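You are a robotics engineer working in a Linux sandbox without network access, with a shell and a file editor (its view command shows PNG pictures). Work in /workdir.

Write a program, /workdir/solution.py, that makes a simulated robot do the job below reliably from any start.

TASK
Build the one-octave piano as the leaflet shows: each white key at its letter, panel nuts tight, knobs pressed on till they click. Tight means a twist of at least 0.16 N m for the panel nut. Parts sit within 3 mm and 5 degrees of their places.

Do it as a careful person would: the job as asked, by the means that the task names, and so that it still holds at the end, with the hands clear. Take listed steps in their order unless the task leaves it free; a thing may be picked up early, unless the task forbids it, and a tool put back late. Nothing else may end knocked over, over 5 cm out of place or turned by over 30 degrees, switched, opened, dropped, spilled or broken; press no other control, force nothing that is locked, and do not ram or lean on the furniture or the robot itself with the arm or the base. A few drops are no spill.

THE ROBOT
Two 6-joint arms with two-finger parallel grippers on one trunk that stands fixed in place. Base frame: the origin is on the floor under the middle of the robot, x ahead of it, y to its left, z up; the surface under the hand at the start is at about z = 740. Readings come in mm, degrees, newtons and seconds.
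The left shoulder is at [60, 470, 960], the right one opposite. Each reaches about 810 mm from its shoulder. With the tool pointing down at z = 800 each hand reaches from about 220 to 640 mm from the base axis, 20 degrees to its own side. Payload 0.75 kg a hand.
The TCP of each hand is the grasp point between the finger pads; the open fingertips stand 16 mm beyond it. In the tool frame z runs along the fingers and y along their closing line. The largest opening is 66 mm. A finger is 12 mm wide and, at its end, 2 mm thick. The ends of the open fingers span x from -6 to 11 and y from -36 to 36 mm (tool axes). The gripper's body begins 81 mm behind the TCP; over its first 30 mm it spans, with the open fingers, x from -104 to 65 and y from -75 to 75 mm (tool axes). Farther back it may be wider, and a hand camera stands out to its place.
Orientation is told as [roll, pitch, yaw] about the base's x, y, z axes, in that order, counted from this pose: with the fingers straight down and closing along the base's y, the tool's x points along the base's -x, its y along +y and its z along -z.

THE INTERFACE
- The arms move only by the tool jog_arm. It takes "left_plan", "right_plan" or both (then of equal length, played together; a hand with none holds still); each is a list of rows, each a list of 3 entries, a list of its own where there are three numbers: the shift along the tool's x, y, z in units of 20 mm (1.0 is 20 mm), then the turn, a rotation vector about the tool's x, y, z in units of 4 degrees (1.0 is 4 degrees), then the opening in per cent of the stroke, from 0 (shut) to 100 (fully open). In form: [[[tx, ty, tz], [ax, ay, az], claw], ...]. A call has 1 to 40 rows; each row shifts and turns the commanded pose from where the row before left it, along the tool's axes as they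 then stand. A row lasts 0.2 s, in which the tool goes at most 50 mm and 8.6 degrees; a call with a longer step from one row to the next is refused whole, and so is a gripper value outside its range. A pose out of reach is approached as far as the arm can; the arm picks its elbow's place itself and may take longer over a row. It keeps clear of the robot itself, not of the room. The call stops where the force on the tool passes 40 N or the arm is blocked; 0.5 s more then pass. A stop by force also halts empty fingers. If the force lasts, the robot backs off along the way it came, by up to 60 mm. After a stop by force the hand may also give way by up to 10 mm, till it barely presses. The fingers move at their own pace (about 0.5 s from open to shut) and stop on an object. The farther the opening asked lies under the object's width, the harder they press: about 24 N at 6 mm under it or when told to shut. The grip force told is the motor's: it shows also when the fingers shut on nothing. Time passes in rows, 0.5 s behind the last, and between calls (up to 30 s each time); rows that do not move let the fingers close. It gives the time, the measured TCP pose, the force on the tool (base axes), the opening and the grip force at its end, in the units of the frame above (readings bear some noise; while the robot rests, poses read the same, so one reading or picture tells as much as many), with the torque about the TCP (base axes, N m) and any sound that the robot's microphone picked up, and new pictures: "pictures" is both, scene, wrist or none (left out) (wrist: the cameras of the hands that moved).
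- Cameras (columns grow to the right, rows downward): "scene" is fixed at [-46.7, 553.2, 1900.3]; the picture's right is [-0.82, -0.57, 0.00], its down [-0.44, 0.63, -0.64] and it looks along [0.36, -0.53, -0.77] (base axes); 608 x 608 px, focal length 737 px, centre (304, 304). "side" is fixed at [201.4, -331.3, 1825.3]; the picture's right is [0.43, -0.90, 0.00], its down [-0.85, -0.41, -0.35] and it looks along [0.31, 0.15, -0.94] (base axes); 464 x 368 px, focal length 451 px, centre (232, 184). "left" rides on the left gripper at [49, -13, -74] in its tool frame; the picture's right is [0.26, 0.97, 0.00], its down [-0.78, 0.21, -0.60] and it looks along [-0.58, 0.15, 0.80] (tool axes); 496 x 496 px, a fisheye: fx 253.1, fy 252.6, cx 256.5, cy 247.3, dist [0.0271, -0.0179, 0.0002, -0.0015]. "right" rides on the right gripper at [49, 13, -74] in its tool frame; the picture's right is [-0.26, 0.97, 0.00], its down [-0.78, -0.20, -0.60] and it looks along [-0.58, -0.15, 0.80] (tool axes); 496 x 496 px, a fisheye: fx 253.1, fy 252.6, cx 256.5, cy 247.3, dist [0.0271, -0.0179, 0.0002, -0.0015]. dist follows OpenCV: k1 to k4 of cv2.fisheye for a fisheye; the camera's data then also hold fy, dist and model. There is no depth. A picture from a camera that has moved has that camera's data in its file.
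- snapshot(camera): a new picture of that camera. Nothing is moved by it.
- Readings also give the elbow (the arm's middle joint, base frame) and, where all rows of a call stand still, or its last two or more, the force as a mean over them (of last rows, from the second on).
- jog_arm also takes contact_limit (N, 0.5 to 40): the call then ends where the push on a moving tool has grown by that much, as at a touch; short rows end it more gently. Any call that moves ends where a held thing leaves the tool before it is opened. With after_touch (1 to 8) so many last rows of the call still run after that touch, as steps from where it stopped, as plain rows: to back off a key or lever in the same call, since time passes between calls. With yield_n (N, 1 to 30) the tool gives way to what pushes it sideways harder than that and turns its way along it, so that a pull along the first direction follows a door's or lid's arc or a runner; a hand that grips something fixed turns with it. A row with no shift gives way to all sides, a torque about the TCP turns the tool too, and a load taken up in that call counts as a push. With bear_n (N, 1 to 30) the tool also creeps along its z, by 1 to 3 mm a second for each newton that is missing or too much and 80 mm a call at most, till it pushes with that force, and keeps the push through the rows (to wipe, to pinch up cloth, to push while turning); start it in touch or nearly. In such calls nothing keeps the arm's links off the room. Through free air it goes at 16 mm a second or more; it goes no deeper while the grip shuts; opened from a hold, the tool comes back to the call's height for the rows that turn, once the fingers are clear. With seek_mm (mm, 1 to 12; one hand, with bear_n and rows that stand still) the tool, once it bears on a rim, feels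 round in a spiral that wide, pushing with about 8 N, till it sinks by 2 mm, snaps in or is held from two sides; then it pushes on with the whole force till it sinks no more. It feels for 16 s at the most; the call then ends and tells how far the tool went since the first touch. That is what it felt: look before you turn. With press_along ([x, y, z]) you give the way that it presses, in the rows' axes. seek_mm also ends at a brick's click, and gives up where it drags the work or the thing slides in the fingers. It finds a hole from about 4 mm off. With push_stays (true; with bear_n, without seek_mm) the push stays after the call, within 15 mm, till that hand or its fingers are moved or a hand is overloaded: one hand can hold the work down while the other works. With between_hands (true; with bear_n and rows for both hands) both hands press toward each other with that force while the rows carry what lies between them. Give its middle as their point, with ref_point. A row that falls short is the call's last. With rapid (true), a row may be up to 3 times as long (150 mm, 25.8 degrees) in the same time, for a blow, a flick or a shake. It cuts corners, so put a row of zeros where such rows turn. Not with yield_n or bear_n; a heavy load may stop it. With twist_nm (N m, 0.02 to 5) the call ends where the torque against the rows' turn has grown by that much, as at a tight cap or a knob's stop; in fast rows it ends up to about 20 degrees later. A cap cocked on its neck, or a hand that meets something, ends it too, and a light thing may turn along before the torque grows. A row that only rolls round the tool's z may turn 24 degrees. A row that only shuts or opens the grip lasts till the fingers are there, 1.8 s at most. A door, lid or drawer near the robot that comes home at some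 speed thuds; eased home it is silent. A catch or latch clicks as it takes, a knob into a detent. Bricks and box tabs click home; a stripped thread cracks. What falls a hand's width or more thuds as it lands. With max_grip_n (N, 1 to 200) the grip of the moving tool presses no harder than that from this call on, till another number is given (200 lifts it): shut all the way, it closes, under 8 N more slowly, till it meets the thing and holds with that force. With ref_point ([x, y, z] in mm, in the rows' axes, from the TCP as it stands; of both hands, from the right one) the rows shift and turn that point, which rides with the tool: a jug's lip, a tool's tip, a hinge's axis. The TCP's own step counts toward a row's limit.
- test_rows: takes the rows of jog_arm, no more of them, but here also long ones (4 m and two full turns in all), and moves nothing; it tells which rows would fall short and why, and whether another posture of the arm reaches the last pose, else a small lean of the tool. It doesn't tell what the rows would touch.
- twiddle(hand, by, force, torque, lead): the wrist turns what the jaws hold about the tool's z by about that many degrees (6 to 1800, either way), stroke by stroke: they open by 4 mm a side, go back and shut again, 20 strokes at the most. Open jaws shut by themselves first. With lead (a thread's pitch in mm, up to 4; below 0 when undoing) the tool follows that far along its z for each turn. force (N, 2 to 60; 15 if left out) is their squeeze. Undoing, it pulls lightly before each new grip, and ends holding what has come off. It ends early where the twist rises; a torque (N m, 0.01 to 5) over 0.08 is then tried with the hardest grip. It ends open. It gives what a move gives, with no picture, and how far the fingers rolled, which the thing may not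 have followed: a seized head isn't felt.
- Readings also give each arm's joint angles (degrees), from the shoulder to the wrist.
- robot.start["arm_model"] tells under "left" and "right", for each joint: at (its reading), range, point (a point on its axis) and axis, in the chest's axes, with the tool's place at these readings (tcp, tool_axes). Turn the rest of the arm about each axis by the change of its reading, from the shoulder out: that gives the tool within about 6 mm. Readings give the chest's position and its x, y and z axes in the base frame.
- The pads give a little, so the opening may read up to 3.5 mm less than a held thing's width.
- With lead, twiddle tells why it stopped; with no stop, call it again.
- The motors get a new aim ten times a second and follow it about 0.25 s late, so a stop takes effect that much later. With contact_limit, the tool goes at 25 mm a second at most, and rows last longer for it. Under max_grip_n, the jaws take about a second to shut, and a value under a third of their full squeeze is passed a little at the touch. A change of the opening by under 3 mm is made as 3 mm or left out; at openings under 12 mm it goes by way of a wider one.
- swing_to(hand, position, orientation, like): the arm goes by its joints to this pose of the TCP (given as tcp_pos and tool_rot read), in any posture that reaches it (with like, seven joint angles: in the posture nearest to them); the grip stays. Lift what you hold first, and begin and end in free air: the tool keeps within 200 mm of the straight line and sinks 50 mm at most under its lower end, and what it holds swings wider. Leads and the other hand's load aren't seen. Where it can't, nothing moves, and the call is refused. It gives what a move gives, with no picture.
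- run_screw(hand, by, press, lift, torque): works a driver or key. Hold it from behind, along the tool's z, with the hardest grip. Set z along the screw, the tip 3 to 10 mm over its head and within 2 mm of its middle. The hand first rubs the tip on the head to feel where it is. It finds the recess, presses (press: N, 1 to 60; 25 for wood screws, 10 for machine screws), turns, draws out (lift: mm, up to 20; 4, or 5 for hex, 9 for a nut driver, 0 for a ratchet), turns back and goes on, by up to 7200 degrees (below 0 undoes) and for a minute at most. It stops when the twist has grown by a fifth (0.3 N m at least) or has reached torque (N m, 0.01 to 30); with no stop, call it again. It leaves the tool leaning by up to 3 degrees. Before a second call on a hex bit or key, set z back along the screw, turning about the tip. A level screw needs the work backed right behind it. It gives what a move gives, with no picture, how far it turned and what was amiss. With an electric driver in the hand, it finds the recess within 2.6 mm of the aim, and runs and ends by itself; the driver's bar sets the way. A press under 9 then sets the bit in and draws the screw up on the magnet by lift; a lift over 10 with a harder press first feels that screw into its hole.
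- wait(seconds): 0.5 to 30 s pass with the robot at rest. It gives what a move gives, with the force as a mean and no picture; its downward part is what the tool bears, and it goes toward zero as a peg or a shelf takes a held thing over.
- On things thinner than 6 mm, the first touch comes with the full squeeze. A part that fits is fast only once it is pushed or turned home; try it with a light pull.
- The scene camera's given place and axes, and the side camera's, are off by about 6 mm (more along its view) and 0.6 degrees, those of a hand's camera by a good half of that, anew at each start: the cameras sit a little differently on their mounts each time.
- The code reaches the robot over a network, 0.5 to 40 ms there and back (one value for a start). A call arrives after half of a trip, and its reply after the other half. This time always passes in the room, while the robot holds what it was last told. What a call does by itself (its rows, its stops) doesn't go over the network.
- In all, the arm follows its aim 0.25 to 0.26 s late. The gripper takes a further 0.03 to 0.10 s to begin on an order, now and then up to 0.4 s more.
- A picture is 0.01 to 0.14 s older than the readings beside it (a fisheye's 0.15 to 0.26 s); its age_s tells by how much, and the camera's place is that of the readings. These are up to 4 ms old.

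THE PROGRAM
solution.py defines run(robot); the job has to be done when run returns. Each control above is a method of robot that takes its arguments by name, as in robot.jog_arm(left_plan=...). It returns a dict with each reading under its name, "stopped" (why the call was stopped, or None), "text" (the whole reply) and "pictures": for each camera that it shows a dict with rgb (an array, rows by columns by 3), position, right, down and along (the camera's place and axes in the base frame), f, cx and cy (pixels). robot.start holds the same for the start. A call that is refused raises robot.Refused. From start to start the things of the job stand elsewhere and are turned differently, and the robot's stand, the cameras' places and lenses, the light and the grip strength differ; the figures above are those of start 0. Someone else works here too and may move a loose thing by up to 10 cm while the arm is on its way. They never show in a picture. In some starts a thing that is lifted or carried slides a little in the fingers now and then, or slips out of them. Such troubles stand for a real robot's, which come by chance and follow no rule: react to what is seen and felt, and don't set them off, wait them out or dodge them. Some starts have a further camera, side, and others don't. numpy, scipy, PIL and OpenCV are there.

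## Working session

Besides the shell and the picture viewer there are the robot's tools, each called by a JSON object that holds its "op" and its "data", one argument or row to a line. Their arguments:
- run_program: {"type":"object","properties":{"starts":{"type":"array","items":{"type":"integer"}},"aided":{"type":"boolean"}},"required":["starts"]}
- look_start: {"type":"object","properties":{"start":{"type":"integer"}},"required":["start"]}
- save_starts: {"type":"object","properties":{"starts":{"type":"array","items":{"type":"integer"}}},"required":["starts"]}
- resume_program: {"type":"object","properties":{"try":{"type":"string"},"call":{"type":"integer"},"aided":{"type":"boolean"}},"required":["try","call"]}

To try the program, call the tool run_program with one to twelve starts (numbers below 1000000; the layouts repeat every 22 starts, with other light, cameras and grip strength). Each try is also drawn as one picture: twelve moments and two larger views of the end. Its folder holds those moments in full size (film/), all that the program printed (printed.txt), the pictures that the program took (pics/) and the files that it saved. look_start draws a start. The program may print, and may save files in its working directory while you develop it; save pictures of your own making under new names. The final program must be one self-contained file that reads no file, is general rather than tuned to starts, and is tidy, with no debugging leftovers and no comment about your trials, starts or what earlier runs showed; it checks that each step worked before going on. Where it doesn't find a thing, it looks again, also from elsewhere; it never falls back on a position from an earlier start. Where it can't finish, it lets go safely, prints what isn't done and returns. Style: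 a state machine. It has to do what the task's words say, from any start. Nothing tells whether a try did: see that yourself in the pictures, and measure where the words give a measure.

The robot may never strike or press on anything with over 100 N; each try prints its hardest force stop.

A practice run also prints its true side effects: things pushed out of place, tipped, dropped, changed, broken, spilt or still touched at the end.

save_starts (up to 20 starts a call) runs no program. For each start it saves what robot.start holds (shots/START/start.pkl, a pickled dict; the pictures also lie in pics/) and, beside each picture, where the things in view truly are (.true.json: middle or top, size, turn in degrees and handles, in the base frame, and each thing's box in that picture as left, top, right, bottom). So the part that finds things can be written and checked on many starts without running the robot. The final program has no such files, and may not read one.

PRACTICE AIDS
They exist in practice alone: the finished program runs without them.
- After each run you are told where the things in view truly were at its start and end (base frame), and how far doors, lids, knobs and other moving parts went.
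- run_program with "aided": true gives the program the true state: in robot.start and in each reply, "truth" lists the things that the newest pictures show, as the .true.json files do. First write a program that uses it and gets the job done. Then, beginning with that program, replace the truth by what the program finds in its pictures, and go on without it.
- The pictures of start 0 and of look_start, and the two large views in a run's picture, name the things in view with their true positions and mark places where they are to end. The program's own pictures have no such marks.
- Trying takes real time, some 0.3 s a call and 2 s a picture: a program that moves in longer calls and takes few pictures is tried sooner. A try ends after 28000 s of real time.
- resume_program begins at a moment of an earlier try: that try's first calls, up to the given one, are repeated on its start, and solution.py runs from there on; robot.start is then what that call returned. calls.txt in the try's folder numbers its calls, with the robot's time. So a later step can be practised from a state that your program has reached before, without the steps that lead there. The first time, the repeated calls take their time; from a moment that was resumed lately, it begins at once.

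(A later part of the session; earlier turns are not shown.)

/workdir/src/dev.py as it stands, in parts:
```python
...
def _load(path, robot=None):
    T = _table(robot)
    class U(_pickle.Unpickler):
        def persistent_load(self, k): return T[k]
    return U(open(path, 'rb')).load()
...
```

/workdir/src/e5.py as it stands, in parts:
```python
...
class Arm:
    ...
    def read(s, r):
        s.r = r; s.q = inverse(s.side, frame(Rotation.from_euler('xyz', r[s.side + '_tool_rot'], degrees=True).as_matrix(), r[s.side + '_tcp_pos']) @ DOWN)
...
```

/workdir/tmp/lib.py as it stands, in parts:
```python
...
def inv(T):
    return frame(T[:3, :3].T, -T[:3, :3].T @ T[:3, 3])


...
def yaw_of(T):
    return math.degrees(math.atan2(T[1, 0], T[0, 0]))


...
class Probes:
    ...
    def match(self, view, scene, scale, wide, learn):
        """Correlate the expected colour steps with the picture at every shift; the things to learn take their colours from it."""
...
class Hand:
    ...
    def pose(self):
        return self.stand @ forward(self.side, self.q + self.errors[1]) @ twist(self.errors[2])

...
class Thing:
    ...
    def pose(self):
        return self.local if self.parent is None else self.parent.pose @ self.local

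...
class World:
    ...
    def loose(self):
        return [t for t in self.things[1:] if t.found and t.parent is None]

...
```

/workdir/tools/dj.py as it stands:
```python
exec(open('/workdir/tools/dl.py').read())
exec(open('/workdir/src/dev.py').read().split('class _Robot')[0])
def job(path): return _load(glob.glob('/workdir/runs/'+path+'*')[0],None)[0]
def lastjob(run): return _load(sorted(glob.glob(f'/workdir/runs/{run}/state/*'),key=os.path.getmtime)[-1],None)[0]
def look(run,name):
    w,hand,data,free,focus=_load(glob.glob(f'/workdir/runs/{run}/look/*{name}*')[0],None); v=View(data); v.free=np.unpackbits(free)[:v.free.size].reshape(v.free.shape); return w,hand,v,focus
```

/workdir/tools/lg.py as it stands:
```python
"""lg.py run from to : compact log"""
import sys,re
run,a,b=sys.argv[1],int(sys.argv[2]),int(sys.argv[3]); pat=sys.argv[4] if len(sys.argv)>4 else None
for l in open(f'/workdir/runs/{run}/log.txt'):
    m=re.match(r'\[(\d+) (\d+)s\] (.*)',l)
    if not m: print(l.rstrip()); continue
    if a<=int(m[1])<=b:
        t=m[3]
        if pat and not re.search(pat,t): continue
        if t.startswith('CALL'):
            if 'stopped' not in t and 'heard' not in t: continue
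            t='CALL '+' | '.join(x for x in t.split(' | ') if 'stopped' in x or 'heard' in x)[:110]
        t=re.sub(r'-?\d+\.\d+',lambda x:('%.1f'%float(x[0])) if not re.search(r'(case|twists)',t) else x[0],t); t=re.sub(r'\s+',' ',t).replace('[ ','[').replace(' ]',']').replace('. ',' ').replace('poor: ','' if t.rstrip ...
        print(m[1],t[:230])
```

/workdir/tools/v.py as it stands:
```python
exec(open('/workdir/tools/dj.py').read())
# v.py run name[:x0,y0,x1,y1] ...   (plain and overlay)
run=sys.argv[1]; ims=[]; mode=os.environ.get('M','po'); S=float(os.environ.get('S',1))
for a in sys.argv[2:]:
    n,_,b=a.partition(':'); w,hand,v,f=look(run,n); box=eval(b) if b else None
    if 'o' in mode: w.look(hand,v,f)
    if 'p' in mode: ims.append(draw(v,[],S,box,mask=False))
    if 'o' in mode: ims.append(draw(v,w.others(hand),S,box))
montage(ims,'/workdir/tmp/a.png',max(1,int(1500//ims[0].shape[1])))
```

View /workdir/tmp/a.png

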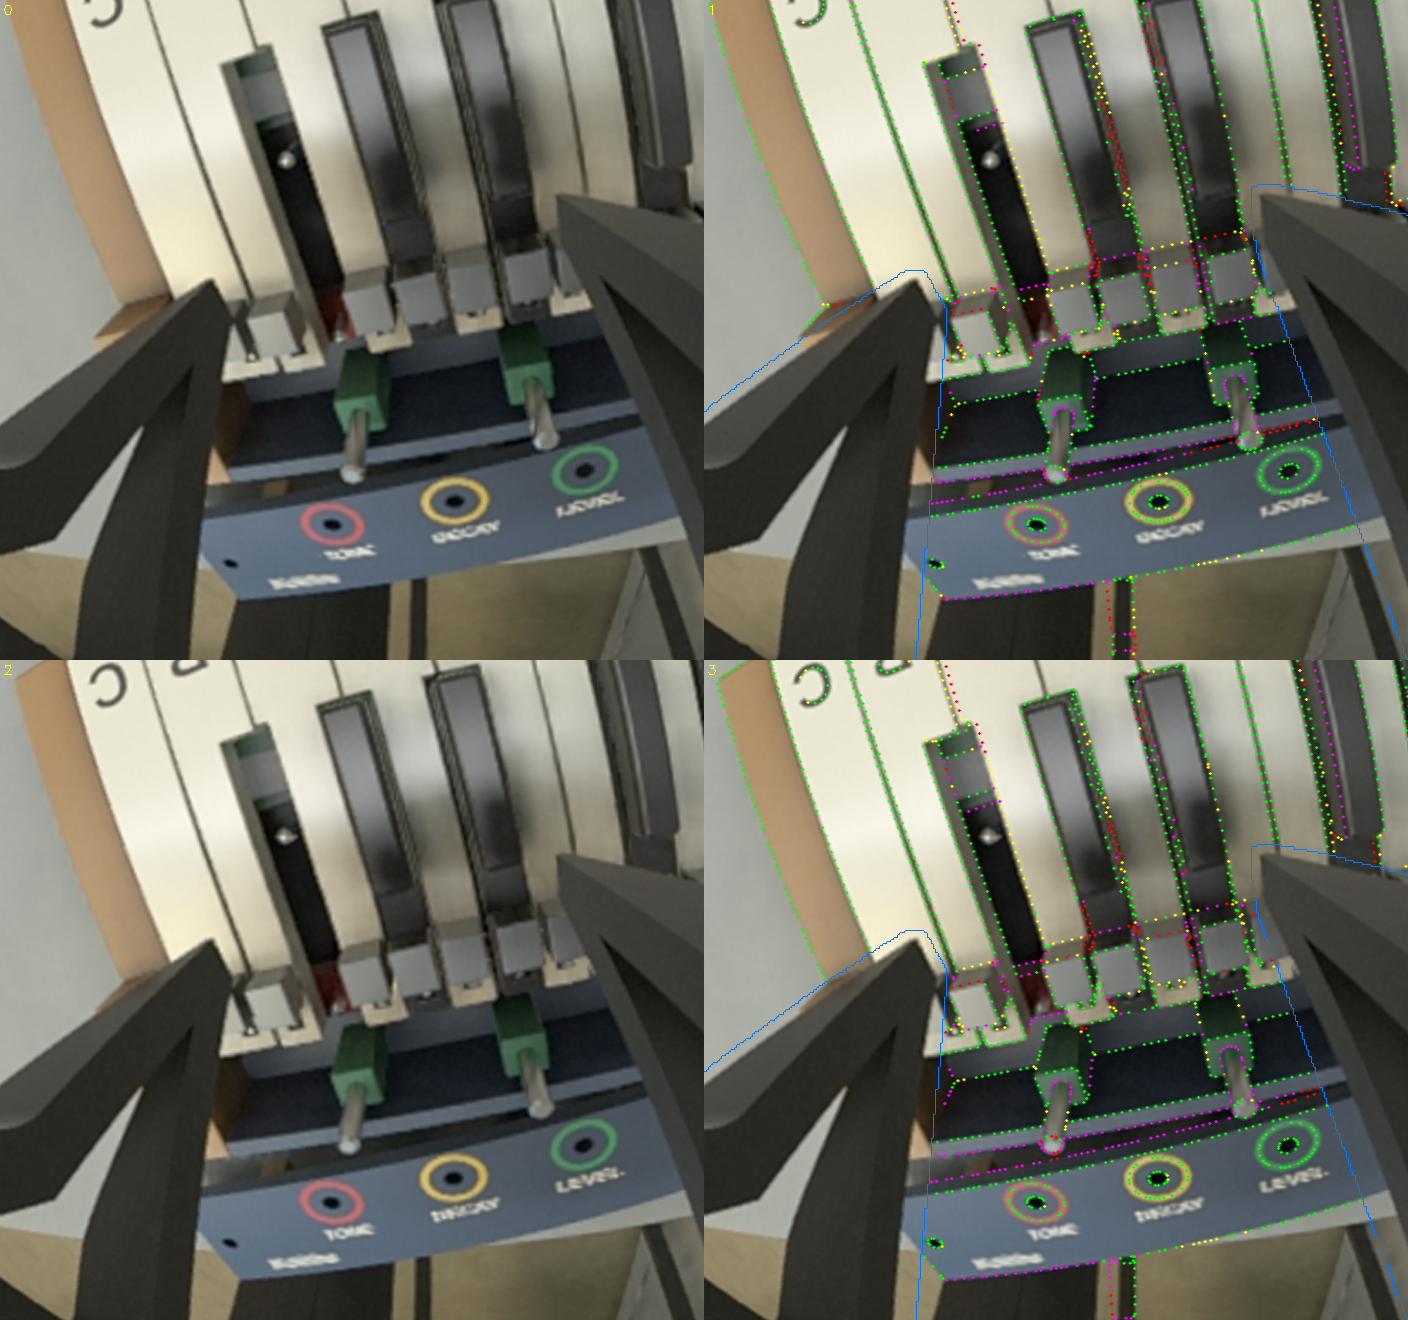

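```bash
cd /workdir; cat > tmp/q.py <<'E'
exec(open('/workdir/tools/dj.py').read())
w,hand,v,f=look('027_start12','0599_')
print(w.front,[ (t.part.name,t.pose[:3,3].round()) for t in w.loose()])
import glob
for d in sorted(glob.glob('/workdir/runs/027_start*')):
    j=_load(sorted(glob.glob(d+'/state/*'))[2],None)[0]
    print(d[-8:],round(j.world.front or 0),[t.part.name for t in j.world.things if not t.found], [round(t.pose[0,3]) for t in sorted(j.world.loose(),key=lambda t:t.pose[0,3])[:3]])
E
python tmp/q.py; python tools/lg.py 027_start12 1000 1300 'FIT|sockets|TROUB|in hand|PICK|seated|PRESS' | cut -c1-150 | head -90
```

```text
306.27663663178566 [('black key 5', array([ 274., -146.,  740.])), ('top panel', array([ 352., -173.,  754.])), ('left nut', array([ 464., -455.,  740.])), ('right nut', array([ 387., -554.,  740.])), ('red knob', array([ 326., -542.,  740.])), ('yellow knob', array([ 554., -518.,  740.])), ('green knob', array([375., 263., 740.]))]
_start11 318 [] [347, 366, 386]
_start12 306 [] [326, 352, 373]
_start13 272 [] [297, 313, 329]
_start14 255 [] [281, 304, 328]
_start15 310 [] [317, 362, 391]
_start16 268 [] [294, 312, 316]
_start18 340 [] [351, 369, 380]
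_start19 319 [] [352, 382, 384]
_start20 285 [] [316, 343, 344]
_start21 276 [] [288, 295, 312]
7_start3 330 [] [362, 363, 368]
7_start8 283 [] [313, 320, 333]
1023  seated [0.0 0.0 0.8 -0.1 -0 0.] 0.7/49
1023 PICK red knob right tip [1.9 -3.2 4.] lean -0 head -60 span 19 open 31 
1032 FIT red knob 
1034  in hand [-1.1 -0.0 -0.1 0.0 0.0 0.] to seat [-1.8 0.8 29.6 0.4 3.5 60.0]
1036  in hand [-1.0 -0.0 -0.2 0.0 0.1 0.] to seat [0.4 0.3 17.6 -1.0 1.0 60.2]
1040  in hand [-0.9 -0.0 -0.4 -0.0 -0.1 0.0] to seat [-0.3 1.0 5.6 0.3 0.1 60.0]
1040  sockets [-0.3 1.0 5.6]
1040 PRESS red knob 
1049  seated [-0.0 0.1 1.1 -0.0 -0 -0.] 0.6/31
1049 PICK yellow knob right tip [0 3.7 4.] lean -0 head 90 span 19 open 31 
1056 FIT yellow knob 
1058  in hand [-0.8 0.0 -0.6 0.0 -0.3 -0.] to seat [0.0 0.7 31.1 2.0 3.5 134.6]
1060  in hand [-0.7 0.0 -0.7 -0 -0.2 -0.] to seat [0.8 0.0 19.2 -0.2 1.9 134.9]
1064  in hand [-0.6 0.0 -0.8 -0.0 -0.3 -0.0] to seat [0.1 0.3 9.7 -0.2 -0.2 135.1]
1064  sockets [0.1 0.3 9.7]
1065  in hand [-0.6 0.0 -0.9 -0.0 -0.3 -0.0] to seat [0.1 0.9 28.4 -0.8 3.8 135.0]
1067  in hand [-0.6 0.0 -0.9 -0.0 -0.2 -0.0] to seat [-0.0 0.4 19.3 -0.5 1.9 135.1]
1071  in hand [-0.6 0.0 -0.9 -0.0 -0.2 -0.0] to seat [0.7 0.7 9.4 0.1 -0.1 134.9]
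1071  sockets [0.7 0.7 9.4]
1072  in hand [-0.5 0.0 -0.9 -0.0 -0.1 -0.0] to seat [-0.1 -0.1 28.8 -0.8 3.8 134.8]
1074  in hand [-0.5 0.1 -0.9 -0.0 -0.1 -0.0] to seat [0.4 0.1 18.3 -0.5 1.6 135.1]
1078  in hand [-0.5 0.1 -0.9 -0.0 -0.1 -0.0] to seat [0.4 -0.1 10.1 0.1 0.0 135.0]
1078  sockets [0.4 -0.1 10.1]
1079  in hand [-0.5 0.1 -1.1 -0.0 -0.1 -0.0] to seat [1.3 0.1 27.1 -0.5 4.1 134.9]
1081  in hand [-0.5 0.1 -1.0 -0.0 -0.1 -0.0] to seat [-1.1 0.1 19.0 -0.3 1.9 135.1]
1085  in hand [-0.5 0.1 -1.0 -0.0 -0.1 -0.0] to seat [0.1 0.6 9.5 0.0 -0.1 135.0]
1085  sockets [0.1 0.6 9.5]
1086  in hand [-0.5 0.1 -1.0 -0.0 -0.1 -0.0] to seat [-0.5 -0.2 27.3 -0.8 3.7 134.8]
1088  in hand [-0.4 0.1 -1.0 -0.0 -0.0 -0.0] to seat [1.7 0.3 17.9 -0.4 1.6 134.8]
1092  in hand [-0.4 0.1 -1.0 -0.0 -0.0 -0.0] to seat [1.0 0.3 10.1 0.3 -0.2 135.0]
1092  sockets [1.0 0.3 10.1]
1093  in hand [-0.5 0.1 -1.0 -0 0.0 -0.0] to seat [1.4 -0.3 28.0 -0.5 4.0 135.3]
1095  in hand [-0.5 0.1 -1 0 0.1 -0.0] to seat [-1.0 0.7 18.4 -0.6 1.5 135.1]
1099  in hand [-0.5 0.1 -1 0 0.1 -0.0] to seat [-0.2 -0.1 10.2 -0.4 0.1 135.0]
1099  sockets [-0.2 -0.1 10.2]
1100  in hand [-0.5 0.1 -1.0 0.0 0.2 -0.0] to seat [-1.1 -1.5 28.0 -0.9 3.7 134.8]
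1100  TROUBLE it does not go onto its pins
1101  in hand [-0.5 0.1 -1 0.0 0.3 -0.0] to seat [-0.7 -2.3 53.4 -1.0 4.0 134.8]
1105  in hand [-0.5 0.1 -1.1 0.0 0.2 -0.0] to seat [-165.8 -59.4 -24.7 -0.0 0.1 -97.6]
1111 PICK yellow knob right tip [-3.2 1.9 4.] lean -0 head 150 span 19 open 31 
1118 FIT yellow knob 
1120  in hand [-0.0 -0 -1.0 0 0.2 0.] to seat [0.2 1.3 30.1 -1.2 3.5 75.4]
1122  in hand [-0.0 -0 -1.0 0 0.2 0.] to seat [-0.1 -0.8 18.6 -0.8 1.3 75.1]
1126  in hand [-0.0 -0 -1.0 0 0.2 0.] to seat [0.7 -0.8 10.4 -0.5 0.2 75.]
1126  sockets [0.7 -0.8 10.4]
1127  in hand [-0 0.0 -1.3 0.0 0.3 -0.] to seat [-0.7 0.2 27.9 -2.0 2.9 74.8]
1129  in hand [-0.0 0.0 -1.3 0.0 0.3 -0.] to seat [-1.2 -0.4 18 -0.8 1.4 75.0]
1133  in hand [0.2 0.0 -1.4 0.0 0.1 -0.] to seat [0.1 0.3 9.6 -0.0 -0.5 75.1]
1133  sockets [0.1 0.3 9.6]
1134  in hand [0.2 0.0 -1.4 0.0 0.1 -0.] to seat [-0.2 0.8 26.2 -2 2.1 75.0]
1136  in hand [0.3 0.0 -1.4 0.0 0.2 -0.0] to seat [1.0 1.2 17.9 -1 1.2 75.2]
1140  in hand [0.3 0.1 -1.4 0.0 0.3 -0.0] to seat [0.4 -0.7 10.5 -0.3 0.1 75.0]
1140  sockets [0.4 -0.7 10.5]
1141  in hand [0.3 0.1 -1.4 0.0 0.3 -0.0] to seat [1.4 0.3 27.1 -2 2.4 74.9]
1143  in hand [0.3 0.1 -1.4 0.0 0.3 -0.0] to seat [0 -0.3 18.3 -0.8 1.0 75.]
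1147  in hand [0.3 0.1 -1.6 0.0 0.2 -0.0] to seat [-0.4 -0.7 10.8 -0.4 0.1 75.0]
1147  sockets [-0.4 -0.7 10.8]
1148  in hand [0.4 0.1 -1.8 0.1 0.1 -0.0] to seat [-0.6 0.6 27.3 -1.9 2.2 74.9]
1150  in hand [0.5 0.1 -1.8 0.1 0.0 -0.0] to seat [0.7 0.6 17.7 -1 0.9 75.]
1154  in hand [0.5 0.1 -1.9 0.1 0.1 -0.0] to seat [2.0 -1.5 11.3 -0.5 -0.1 75.0]
1154  sockets [2.0 -1.5 11.3]
1155  in hand [0.5 0.1 -1.9 0.1 0.0 -0.0] to seat [1.5 0.4 27.3 -2.1 2.1 75.0]
1157  in hand [0.5 0.1 -1.9 0.1 -0.1 -0.0] to seat [-0.5 -0.3 17.9 -0.9 1.0 74.9]
1161  in hand [0.6 0.1 -2.0 0.1 -0.0 -0.0] to seat [0.1 0.8 6.4 -0.0 -0.0 75.2]
1161  sockets [0.1 0.8 6.4]
1161 PRESS yellow knob 
1169  seated [-0.0 0.1 1.6 -0.1 -0.1 0.] 0.6/29
1169 PICK green knob left tip [-1.9 -3.2 4.] lean -0 head -120 span 19 open 31 [340 0.]
1180  in hand [-0.1 0.0 -1.7 -0.0 0.2 -0.0] to seat [156.7 70.2 -27.6 0.9 -0.3 -97.5]
1186 PICK green knob right tip [-0 -3.7 4.] lean -0 head -90 span 19 open 31 
1194 FIT green knob 
1195  in hand [0.4 0.1 -0.4 0.1 1.1 -0.0] to seat [-1.5 -0.3 27.8 -4.0 -1.2 -45.5]
1197  in hand [0.3 0.1 -0.1 0.1 2.0 -0.0] to seat [0.1 -0.6 17.9 -2.2 0 -45.0]
1201  in hand [0.3 0.2 -0.2 0.1 1.7 -0.0] to seat [-0.1 -0.0 10.0 0.4 -0.3 -45.0]
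1201  sockets [-0.1 -0.0 10.0]
1202  in hand [0.3 0.2 -0.2 0.1 1.5 -0.0] to seat [-0.1 1.0 25.4 -2.8 -0.5 -44.9]
1204  in hand [0.3 0.2 -0.0 0.2 1.8 -0.0] to seat [0.8 -0.2 19.1 -1.6 -0.2 -44.8]
1208  in hand [0.3 0.2 -0.1 0.2 1.5 -0.0] to seat [0.1 0.0 10.0 0.1 -0.3 -45.2]
1208  sockets [0.1 0.0 10.0]
1209  in hand [0.4 0.2 -0.3 0.2 1.2 -0.0] to seat [-0.8 1.1 26.1 -2.4 -0.5 -45.0]
1211  in hand [0.4 0.2 -0.3 0.2 1.1 -0.0] to seat [0.7 -0.4 19.0 -1.3 -0.5 -44.9]
1215  in hand [0.5 0.2 -0.3 0.2 1.1 -0.0] to seat [0.4 0.8 9.5 0.1 -0.0 -45.0]
1215  sockets [0.4 0.8 9.5]
1216  in hand [0.5 0.2 -0.4 0.2 1.0 -0.0] to seat [-0.0 0.4 25.8 -2.6 -0.8 -45.0]
1218  in hand [0.5 0.2 -0.4 0.3 1 -0.0] to seat [0.1 -0.1 18.0 -1.0 -0.6 -45.2]
1222  in hand [0.5 0.3 -0.4 0.3 1.0 -0.0] to seat [-0.2 0.4 9.9 0.1 -0.1 -45.0]
1222  sockets [-0.2 0.4 9.9]
1223  in hand [0.6 0.2 -0.8 0.3 0.5 -0.0] to seat [-0.9 1.0 25.8 -2.2 -0.7 -45.1]
1225  in hand [0.6 0.2 -0.7 0.3 0.5 -0.0] to seat [1.2 -0.6 19.1 -1.4 -0.5 -45.2]
1229  in hand [0.6 0.2 -0.6 0.3 0.6 -0.0] to seat [0.8 0.7 10.3 0 0.1 -45.0]
```

```bash
cd /workdir; python tools/lg.py 027_start12 1030 1082 | cut -c1-150 | grep -v 'in hand' | head -70; M=po S=4 python tools/v.py 027_start12 1060_:170,200,350,380 1064_:170,200,350,380
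```

```text
1030  down [0.6 -0.8 -0.2]
1032 FIT red knob 
1034 look 1034_230 r 0.3s jump 0.5 case 0.73/861 red knob 0.52/24 poor:key A 0.29/25
1035  h 23.0 [-1.3 -0.2 1.8] [4.6 3.2 -1.3] 16.6
1036  h 18.0 [0.2 0.3 -0.5] [-3.9 -1.4 0.9] 16.6
1036 look 1036_231 r 0.2s jump 0.1 case 0.72/836 red knob 0.57/25 poor:key A 0.25/25
1037  h 13.0 [-0.5 1.5 -0.3] [-3.2 -1.8 1.1] 16.6
1038  h 9.0 [-0.0 0.7 -0.8] [-6.6 -2.9 2.2] 16.6
1039  h 7.5 [-0.3 0.9 -0.9] [-1.3 0.2 1.] 16.6
1040  h 6.0 [-0.2 1.0 -0.5] [0 -1 2.7] 16.6
1040 look 1040_232 r 0.3s jump 0.1 case 0.71/781 red knob 0.64/25 poor:black key 3 0.33/57,black key 4 0.27/61
1040  sockets [-0.3 1.0 5.6]
1040 PRESS red knob 
1041  push 6 [0.7, 1.5, 7.2] [-0.0 -0.0 2.2]
1042  push 9 [-3.4, -2.0, 8.6] [-0.2 -0.1 2.0]
1043  push 12 [0.4, -0.1, 14.1] [-0.2 -0.0 1.9]
1044  push 15 [0.1, 0.2, 15.4] [0.1 -0.1 0.8]
1047 CHECK red knob 
1049 look 1049_233 r 0.3s jump 0.6 case 0.71/958 red knob 0.62/31 
1049  seated [-0.0 0.1 1.1 -0.0 -0 -0.] 0.6/31
1049 PICK yellow knob right tip [0 3.7 4.] lean -0 head 90 span 19 open 31 
1050 look 1050_234 r 0.0s jump 0.9 case 0.00/0 yellow knob 0.76/33 
1054  down [-0.0 0.1 0.4]
1056 FIT yellow knob 
1058 look 1058_235 r 0.4s jump 0.2 case 0.68/1073 yellow knob 0.35/27 poor:black key 2 0.16/57,yellow knob 0.35/27
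1059  h 23.0 [-0.0 0.3 -0.1] [1.3 -0.1 1.7] 16.9
1060  h 18.0 [0.6 0.1 1.1] [-3.9 -3.2 0.5] 16.9
1060 look 1060_236 r 0.3s jump 0.3 case 0.67/1014 yellow knob 0.36/27 poor:black key 2 0.12/50
1061  h 13.0 [-0.6 0.1 -0.0] [-3.8 -3 1.5] 16.9
1062  h 9.0 [0.2 0.5 0.6] [-4.6 -2.3 2.8] 16.9
1063  h 7.5 [0.4 0.3 1.9] [-6.1 -3.9 4.2] 16.9
1064  h 6.0 [0.5 0.3 3.3] [-2.7 -2.6 7.8] 16.9
1064 look 1064_237 r 0.3s jump 0.3 case 0.67/960 yellow knob 0.31/27 poor:black key 2 0.12/54,black key 4 0.33/59,yellow knob 0.31/27
1064  sockets [0.1 0.3 9.7]
1065 look 1065_238 r 0.4s jump 0.2 case 0.68/1053 yellow knob 0.38/26 poor:black key 2 0.12/51
1066  h 23.0 [-0.5 0.3 -0.4] [-4.4 -3.5 0.3] 16.9
1067  h 18.0 [-0.1 0.3 1.2] [-2.1 -2.1 1.] 16.9
1067 look 1067_239 r 0.3s jump 0.2 case 0.68/1029 yellow knob 0.34/26 poor:black key 2 0.11/55,black key 4 0.31/56,yellow knob 0.34/26
1068  h 13.0 [0.7 0.1 -0.4] [-4.9 -3.3 0.8] 16.9
1069  h 9.0 [0.8 0.7 0.3] [-2.3 -1.7 4.8] 16.9
1070  h 7.5 [0.8 0.6 1.7] [-3.2 -2.2 9.2] 16.9
1071  h 6.0 [0.8 0.6 3.1] [-3.4 -1.5 9.6] 16.9
1071 look 1071_240 r 0.4s jump 0.3 case 0.67/947 yellow knob 0.25/26 poor:black key 2 0.11/56,black key 4 0.24/54,yellow knob 0.25/26
1071  sockets [0.7 0.7 9.4]
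1072 look 1072_241 r 0.4s jump 0.3 case 0.68/1052 yellow knob 0.38/27 poor:black key 2 0.13/54,black key 4 0.35/51
1073  h 23.0 [0.6 0.6 0.3] [-3.9 -3.6 1.2] 16.9
1074  h 18.0 [-0.1 0.1 0.1] [-4.8 -2.6 1.3] 16.9
1074 look 1074_242 r 0.3s jump 0.2 case 0.68/994 yellow knob 0.35/26 poor:black key 2 0.14/55,black key 4 0.25/49
1075  h 13.0 [-0.9 -0.9 -0.1] [-2.1 -3.3 0.5] 16.9
1076  h 9.0 [-0.2 -0 1.1] [0.7 0.6 4.] 16.9
1077  h 7.5 [-0.2 0.0 2.6] [-5.6 -3.6 7.2] 16.9
1078  h 6.0 [-0.1 -0.1 4.0] [-3.3 -2.3 12.6] 16.9
1078 look 1078_243 r 0.4s jump 0.1 case 0.67/968 yellow knob 0.28/27 poor:black key 2 0.11/55,black key 4 0.25/54,yellow knob 0.28/27
1078  sockets [0.4 -0.1 10.1]
1079 look 1079_244 r 0.4s jump 0.3 case 0.69/1050 yellow knob 0.37/26 poor:black key 2 0.14/55,black key 4 0.30/50
1080  h 23.0 [1.1 0.3 -0.2] [-3.5 -2.3 -0.7] 16.9
1081  h 18.0 [-0.4 0.3 0.7] [-4.5 -3.3 1.] 16.9
1081 look 1081_245 r 0.3s jump 0.3 case 0.68/1018 yellow knob 0.34/26 poor:black key 2 0.12/56,black key 4 0.28/52,yellow knob 0.34/26
1082  h 13.0 [-1.1 -0.8 0.5] [-3.3 -2.5 0.6] 16.9
```

View /workdir/tmp/a.png

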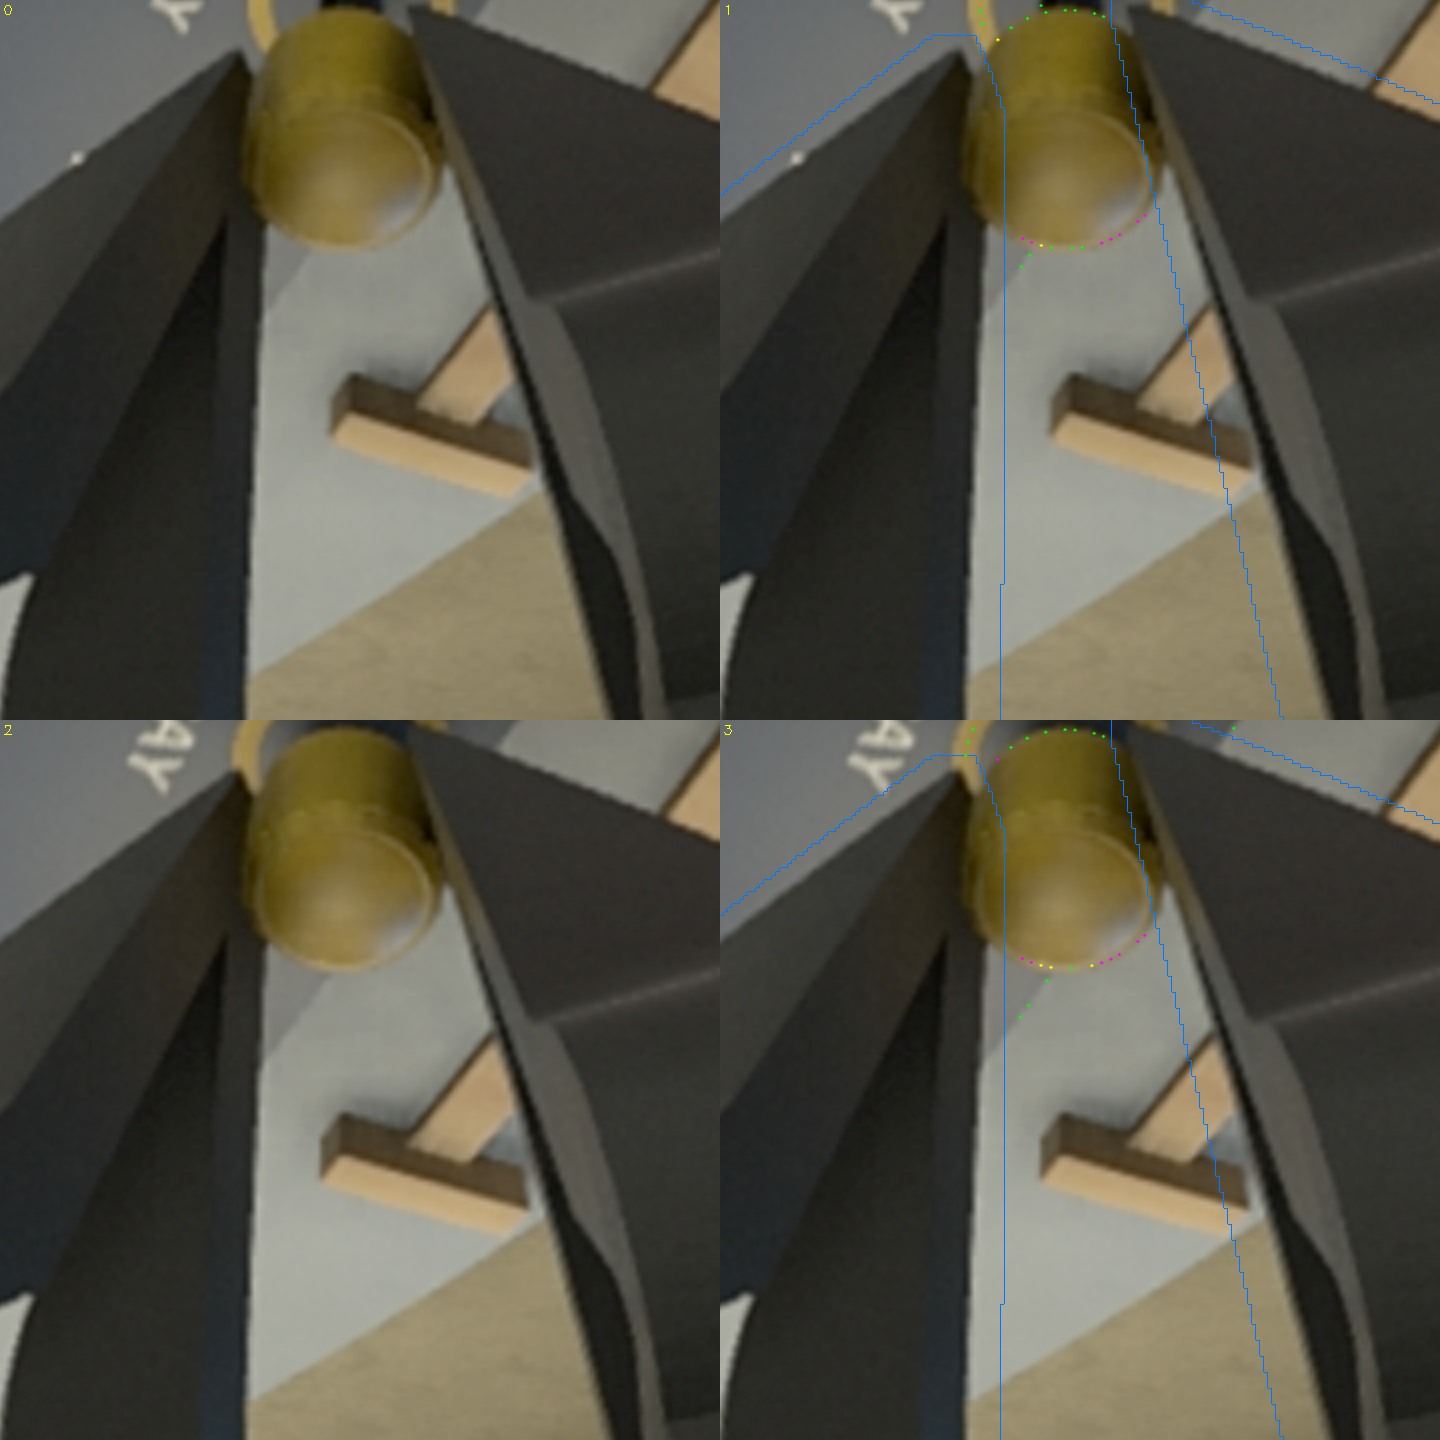

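```bash
cd /workdir; cat > tmp/q.py <<'E'
exec(open('/workdir/tools/dj.py').read())
import glob,re
rows=[]
for d in sorted(glob.glob('/workdir/runs/02[67]_start*')):
    L=open(d+'/log.txt').read().split('\n'); cur=None; hs=[]; lastlook=None
    for l in L:
        m=re.match(r'\[(\d+) \d+s\] +(.*)',l)
        if not m: continue
        t=m[2]
        if t.startswith('FIT'): cur=t[4:].strip(); k=0
        if t.startswith('look'): lastlook=t.split()[1]
        if t.startswith('h '): hs.append([float(x) for x in re.findall(r'-?\d+\.?\d*',t)])
        if t.startswith('sockets') and cur and ('knob' in cur or 'nut' in cur):
            s=[float(x) for x in re.findall(r'-?\d+\.?\d*',t)]
            w,hand,v,f=look(d.split('/')[-1],lastlook)
            R=(inv(w.case.pose)@hand.pose)[:2,:2]
            side=(0,0,.6,-.6,1.1,-1.1)[k]; k+=1
            a,b=np.array(hs[-4][1:4]),np.array(hs[-3][1:4])
            za,zb=13+a[2],9+b[2]; u=np.clip((za-10.5)/(za-zb),0,1); at=(a+(b-a)*u)[:2]+(side,0)
            cam=(inv(w.case.pose)@hand.camera)[:2,3]-f.part.seat[:2,3]
            rows.append((d[-11:],cur,s[2],*at,*(at@R),*s[:2],yaw_of(inv(w.case.pose)@hand.pose),f.agreement,hs[-1][6]))
import pickle; pickle.dump(rows,open('/workdir/tmp/rows.pkl','wb'))
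for kind in ('knob','nut'):
    A=np.array([r[2:] for r in rows if kind in r[1]]); ok=A[:,0]<9
    print(kind,len(A),ok.sum(),'ok: case xy',A[ok,1:3].mean(0),A[ok,1:3].std(0),'tool',A[ok,3:5].mean(0),A[ok,3:5].std(0),'end',A[ok,5:7].mean(0),A[ok,5:7].std(0),'z',A[ok,0].mean(),A[ok,0].max())
for r in rows:
    if 'knob' in r[1] and any(q[:2]==r[:2] and q[2]>=9 for q in rows): print(r[0],r[1][:6],'z %.1f case %5.1f %5.1f tool %5.1f %5.1f end %5.1f %5.1f yaw %4.0f ag %.2f F %.0f'%r[2:], 'OK' if r[2]<9 else '')
E
python tmp/q.py
```

```text
knob 81 48 ok: case xy [-0.12  0.18] [0.29 0.42] tool [-0.15  0.1 ] [0.34 0.39] end [0.01 0.47] [0.35 0.5 ] z 6.475416666666667 8.86
nut 33 32 ok: case xy [ 0.1  -0.04] [0.35 0.54] tool [-0.08  0.14] [0.47 0.42] end [0.12 0.24] [0.41 0.94] z 6.6534375 8.65
026_start17 red kn z 9.5 case  -0.0  -0.3 tool  -0.1   0.3 end   0.2  -0.2 yaw   15 ag 0.41 F 13 
026_start17 red kn z 9.3 case  -0.4   0.1 tool  -0.4  -0.2 end  -0.0   0.0 yaw   15 ag 0.37 F 13 
026_start17 red kn z 9.7 case   0.8   0.1 tool   0.8   0.1 end   0.8   0.3 yaw   15 ag 0.34 F 13 
026_start17 red kn z 5.5 case  -0.4   0.4 tool  -0.2  -0.5 end  -0.0   0.8 yaw   15 ag 0.35 F 1 OK
/026_start7 yellow z 9.8 case   0.1  -0.5 tool   0.4   0.1 end  -0.0  -0.3 yaw  -75 ag 0.02 F 10 
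/026_start7 yellow z 10.4 case  -0.3   0.2 tool  -0.3   0.2 end  -0.3  -0.1 yaw  -75 ag 0.12 F 9 
/026_start7 yellow z 10.5 case  -0.0   0.3 tool  -0.3  -0.1 end   0.1   0.2 yaw  -75 ag 0.13 F 12 
/026_start7 yellow z 11.0 case  -1.1   0.4 tool  -0.6   0.9 end  -0.7   0.0 yaw  -75 ag 0.15 F 9 
/026_start7 yellow z 10.3 case   0.9  -0.7 tool   0.9  -0.7 end   0.8  -0.7 yaw  -75 ag 0.15 F 11 
/026_start7 yellow z 11.2 case  -1.1  -0.2 tool  -0.1   1.1 end  -1.0   0.1 yaw  -75 ag 0.18 F 9 
/026_start7 yellow z 5.8 case  -0.2   0.7 tool  -0.7   0.0 end   0.4  -0.0 yaw  -75 ag 0.08 F 2 OK
027_start12 yellow z 9.7 case   0.0   0.4 tool  -0.3   0.2 end   0.1   0.3 yaw -135 ag 0.36 F 8 
027_start12 yellow z 9.4 case   0.7   0.5 tool  -0.8  -0.2 end   0.7   0.7 yaw -135 ag 0.34 F 10 
027_start12 yellow z 10.1 case   0.3  -0.1 tool  -0.1  -0.3 end   0.4  -0.1 yaw -135 ag 0.35 F 13 
027_start12 yellow z 9.5 case  -1.0   0.2 tool   0.6   0.8 end   0.1   0.6 yaw -135 ag 0.34 F 12 
027_start12 yellow z 10.1 case   0.8   0.5 tool  -0.9  -0.2 end   1.0   0.3 yaw -135 ag 0.36 F 12 
027_start12 yellow z 10.2 case  -0.1  -0.4 tool   0.3  -0.2 end  -0.2  -0.1 yaw -135 ag 0.37 F 13 
027_start12 yellow z 10.4 case   0.7  -0.8 tool   0.1  -1.1 end   0.7  -0.8 yaw -135 ag 0.23 F 14 
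027_start12 yellow z 9.6 case  -0.3   0.4 tool  -0.1   0.4 end   0.1   0.3 yaw -135 ag 0.28 F 12 
027_start12 yellow z 10.5 case  -0.0  -1.0 tool   0.7  -0.7 end   0.4  -0.7 yaw -135 ag 0.31 F 12 
027_start12 yellow z 10.8 case  -0.5  -0.6 tool   0.8  -0.1 end  -0.4  -0.7 yaw -135 ag 0.30 F 11 
027_start12 yellow z 11.3 case   1.6  -1.1 tool  -0.4  -1.9 end   2.0  -1.5 yaw -135 ag 0.34 F 12 
027_start12 yellow z 6.4 case  -0.7   0.5 tool   0.1   0.8 end   0.1   0.8 yaw -135 ag 0.33 F 3 OK
027_start12 green  z 10.0 case  -0.4   0.3 tool   0.1   0.5 end  -0.1  -0.0 yaw -135 ag 0.34 F 11 
027_start12 green  z 10.0 case  -0.0   0.0 tool   0.0   0.1 end   0.1   0.0 yaw -135 ag 0.34 F 13 
027_start12 green  z 9.5 case   0.4   0.9 tool  -1.0   0.4 end   0.4   0.8 yaw -135 ag 0.38 F 13 
027_start12 green  z 9.9 case  -0.2  -0.4 tool   0.4  -0.2 end  -0.2   0.4 yaw -135 ag 0.38 F 9 
027_start12 green  z 10.3 case   0.8   0.7 tool  -1.1  -0.1 end   0.8   0.7 yaw -135 ag 0.40 F 9 
027_start12 green  z 4.6 case  -0.5   0.5 tool  -0.0   0.7 end  -0.2   1.1 yaw -135 ag 0.40 F 1 OK
027_start18 red kn z 9.8 case   0.1  -0.0 tool   0.1   0.0 end  -0.2   0.1 yaw    0 ag 0.69 F 9 
027_start18 red kn z 10.2 case   0.5  -0.2 tool   0.5   0.2 end   0.3  -0.0 yaw    0 ag 0.70 F 11 
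027_start18 red kn z 6.3 case   0.1   0.5 tool   0.1  -0.5 end  -0.3   0.7 yaw    0 ag 0.67 F -1 OK
027_start19 red kn z 10.8 case  -0.7   1.1 tool  -1.3  -0.3 end  -0.8   0.6 yaw  -45 ag 0.45 F 8 
027_start19 red kn z 10.7 case  -0.4   0.4 tool  -0.6   0.1 end  -0.6   0.7 yaw  -45 ag 0.44 F 13 
027_start19 red kn z 10.5 case  -0.3   0.9 tool  -0.8  -0.4 end  -0.6   0.5 yaw  -45 ag 0.48 F 10 
027_start19 red kn z 10.3 case  -0.9  -0.0 tool  -0.6   0.7 end  -1.1   0.1 yaw  -45 ag 0.44 F 12 
027_start19 red kn z 6.9 case  -0.2   0.1 tool  -0.2   0.0 end  -0.5  -0.3 yaw  -45 ag 0.43 F 2 OK
027_start20 green  z 10.4 case  -0.7   0.9 tool  -0.7   0.9 end  -0.7   1.0 yaw -105 ag 0.60 F 9 
027_start20 green  z 7.3 case  -0.4   0.5 tool  -0.4   0.5 end  -0.4   0.4 yaw -105 ag 0.60 F 2 OK
027_start21 yellow z 9.9 case  -0.1   0.1 tool  -0.1   0.0 end  -0.1   0.7 yaw  -75 ag 0.61 F 12 
027_start21 yellow z 5.2 case   0.1   0.3 tool  -0.3  -0.1 end   0.5   0.1 yaw  -75 ag 0.59 F 1 OK
```

```bash
cd /workdir; python tools/lg.py 027_start18 48 100 | cut -c1-170; cat tools/mv.py; python tools/mv.py 027_start18 52 67 | cut -c1-200
```

```text
52 look 0052_021 r 0.2s jump 1.2 case 0.72/657 case 0.72/657 
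52 PICK contact board right tip [-15 8.9 3.] lean -0 head 0 span 12 open 17 [440 -200.]
53 look 0053_022 r 0.2s jump 0.4 case 0.63/685 contact board 0.82/271 
57  down [-2.3 2.2 -2.8]
61  down [-2.2 2.0 -2.4]
65  down [-2.2 2.2 -1.9]
66  TROUBLE the fingers did not get down round the contact board
66 RECOVER contact board 
68 look 0068_023 r 0.2s jump 0.6 case 0.68/474 
68 PICK contact board right tip [0 8.9 3.] lean -0 head 0 span 12 open 17 [440 -200.]
69 look 0069_024 r 0.2s jump 0.3 case 0.63/744 contact board 0.62/273 
73  down [-4.5 1.8 -2.8]
77  down [-1.6 2.4 -2.3]
81  down [-3 1.4 -3.7]
82  TROUBLE the fingers did not get down round the contact board
82 RECOVER contact board 
84 look 0084_025 r 0.2s jump 0.3 case 0.68/473 poor:black key 2 0.34/15
84 PICK contact board right tip [-30 8.9 4.3] lean 15 head 180 span 12 open 17 
88 look 0088_026 r 0.3s jump 0.7 case 0.41/409 contact board 0.59/226 
92  down [0.6 -0.9 -1.9]
96  down [1.1 -0.6 -1.8]
100  down [1.3 -1.3 -1.2]
exec(open('/workdir/tools/dj.py').read())
run,a,b=sys.argv[1],int(sys.argv[2]),int(sys.argv[3])
for n,clock,side,q0,aims,q,target,sag,fr,state,F,gap in pickle.load(open(f'/workdir/runs/{run}/moves.pkl','rb')):
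    if a<=n<=b: print(n,state,len(aims),'q',q.round(1),'aim-q',(aims[-1]-q).round(2),'short',None if target is None else (target-q).round(2),'sag',sag[:3].round(2),fr[:3].round(2),F)
52 PULL 21 q [32.  54.2 39.5 -0.5 87.8 31.1] aim-q [-0.14 -0.2  -1.27  0.05  0.35 -0.45] short [ 0.01  0.22 -0.54  0.01  0.3  -0.36] sag [-0.03 -1.15 -0.32] [0.12 0.72 0.41] [-9.6, -5.3, -1.0]
53 PICK 20 q [ 39.5  44.   66.5  -0.5  71.2 -50.8] aim-q [ 0.16 -1.99 -0.04 -0.03 -0.02 -0.2 ] short [ 0.06 -0.14 -0.08 -0.03  0.1  -0.05] sag [-0.03 -1.11 -0.41] [0.12 0.74 0.45] [6.9, 6.6, -1.0]
54 PICK 10 q [ 40.2  46.6  71.1  -2.5  62.1 -49.2] aim-q [ 0.08 -0.23 -0.07 -0.05 -0.32  0.08] short [ 0.1   0.15 -0.08 -0.03 -0.23  0.05] sag [-0.02 -1.13 -0.43] [0.13 0.75 0.45] [0.4, -0.6, 1.5]
55 PICK 2 q [ 39.9  48.4  69.6  -1.7  62.2 -49.9] aim-q [-0.04 -0.49 -0.31 -0.05 -0.5   0.02] short [ 0.11 -0.15  0.57 -0.17 -0.35  0.19] sag [-0.02 -1.11 -0.44] [0.13 0.76 0.44] [-6.8, -4.6, 1.3]
56 PICK 2 q [ 39.9  49.7  69.3  -1.3  61.9 -50.1] aim-q [-0.15 -0.36 -0.63  0.13 -0.13 -0.19] short [-0.07  0.07 -0.09  0.1   0.18 -0.14] sag [ 0.03 -1.17 -0.2 ] [0.11 0.74 0.34] [-7.1, -4.3, 2.0]
57 PICK 2 q [ 39.9  50.6  68.2  -0.6  63.  -50.4] aim-q [-0.48 -0.09 -0.59  0.14 -0.33 -0.56] short [-0.37  0.31 -0.01  0.07 -0.35 -0.44] sag [ 0.01 -1.14 -0.23] [0.12 0.75 0.35] [-9.0, -5.2, 6.0]
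58 PICK 5 q [ 40.2  47.2  71.   -2.6  61.9 -49.3] aim-q [ 0.13 -2.23  0.21 -0.14 -0.48  0.21] short [ 0.07 -0.39  0.09 -0.02 -0.19  0.18] sag [-0.1  -1.05 -0.23] [0.16 0.78 0.35] [5.8, 5.7, -2.2]
59 PICK 2 q [ 40.2  48.3  70.4  -2.4  61.7 -49.5] aim-q [-0.4  -0.32 -0.74  0.6  -0.27 -0.45] short [-0.13 -0.05 -0.16  0.5   0.01 -0.18] sag [-0.1  -1.05 -0.23] [0.16 0.78 0.35] [-5.9, -3.9, 1.9]
60 PICK 2 q [ 39.8  49.6  69.5  -1.1  61.8 -50.2] aim-q [-0.29 -0.21 -0.9   0.2   0.06 -0.39] short [ 0.02  0.08 -0.23 -0.13  0.2  -0.06] sag [-0.12 -1.07 -0.29] [0.18 0.78 0.38] [-6.5, -5.4, 1.3]
61 PICK 2 q [ 39.9  50.4  68.6  -0.5  62.3 -50.3] aim-q [-0.6   0.22 -1.22  0.21  0.2  -0.88] short [-0.3   0.47 -0.44 -0.05  0.25 -0.53] sag [-0.11 -1.04 -0.37] [0.18 0.79 0.41] [-7.9, -5.1, 5.8]
62 PICK 5 q [ 40.2  47.1  71.   -2.6  61.8 -49.2] aim-q [ 0.19 -2.15  0.07 -0.03 -0.28 -0.  ] short [ 0.09 -0.39  0.1  -0.04 -0.08  0.1 ] sag [-0.12 -0.9  -0.5 ] [0.22 0.85 0.46] [5.5, 6.0, -2.7]
63 PICK 2 q [ 39.8  48.6  70.1  -1.6  61.8 -50.1] aim-q [-0.06 -0.38 -0.83 -0.05 -0.27 -0.01] short [ 0.27 -0.32  0.13 -0.3  -0.07  0.38] sag [-0.12 -0.9  -0.5 ] [0.22 0.85 0.46] [-5.2, -4.9, 2.2]
64 PICK 2 q [ 39.8  49.6  69.5  -1.2  62.  -50.1] aim-q [ 0.17 -0.14 -1.08  0.12  0.05 -0.32] short [ 0.03  0.09 -0.18  0.03  0.01 -0.13] sag [-0.02 -1.03 -0.45] [0.17 0.8  0.44] [-5.4, -5.2, 2.1]
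65 PICK 2 q [ 39.9  50.6  68.4  -0.4  62.6 -50.2] aim-q [-0.48  0.09 -1.12 -0.02 -0.02 -0.81] short [-0.29  0.3  -0.18 -0.12 -0.07 -0.59] sag [-0.02 -1.01 -0.48] [0.17 0.8  0.46] [-10.9, -7.4, 8.3]
66 PICK 5 q [ 40.2  46.9  71.5  -2.6  61.4 -49.2] aim-q [ 0.27 -2.   -0.36 -0.1   0.04  0.07] short [ 0.11 -0.18 -0.33 -0.05  0.28  0.11] sag [-0.02 -1.01 -0.48] [0.17 0.8  0.46] [7.1, 5.9, -1.4]
```

```bash
cd /workdir; M=po S=1.5 python tools/v.py 027_start18 0053_ 0088_
```

```text
(no output)
```

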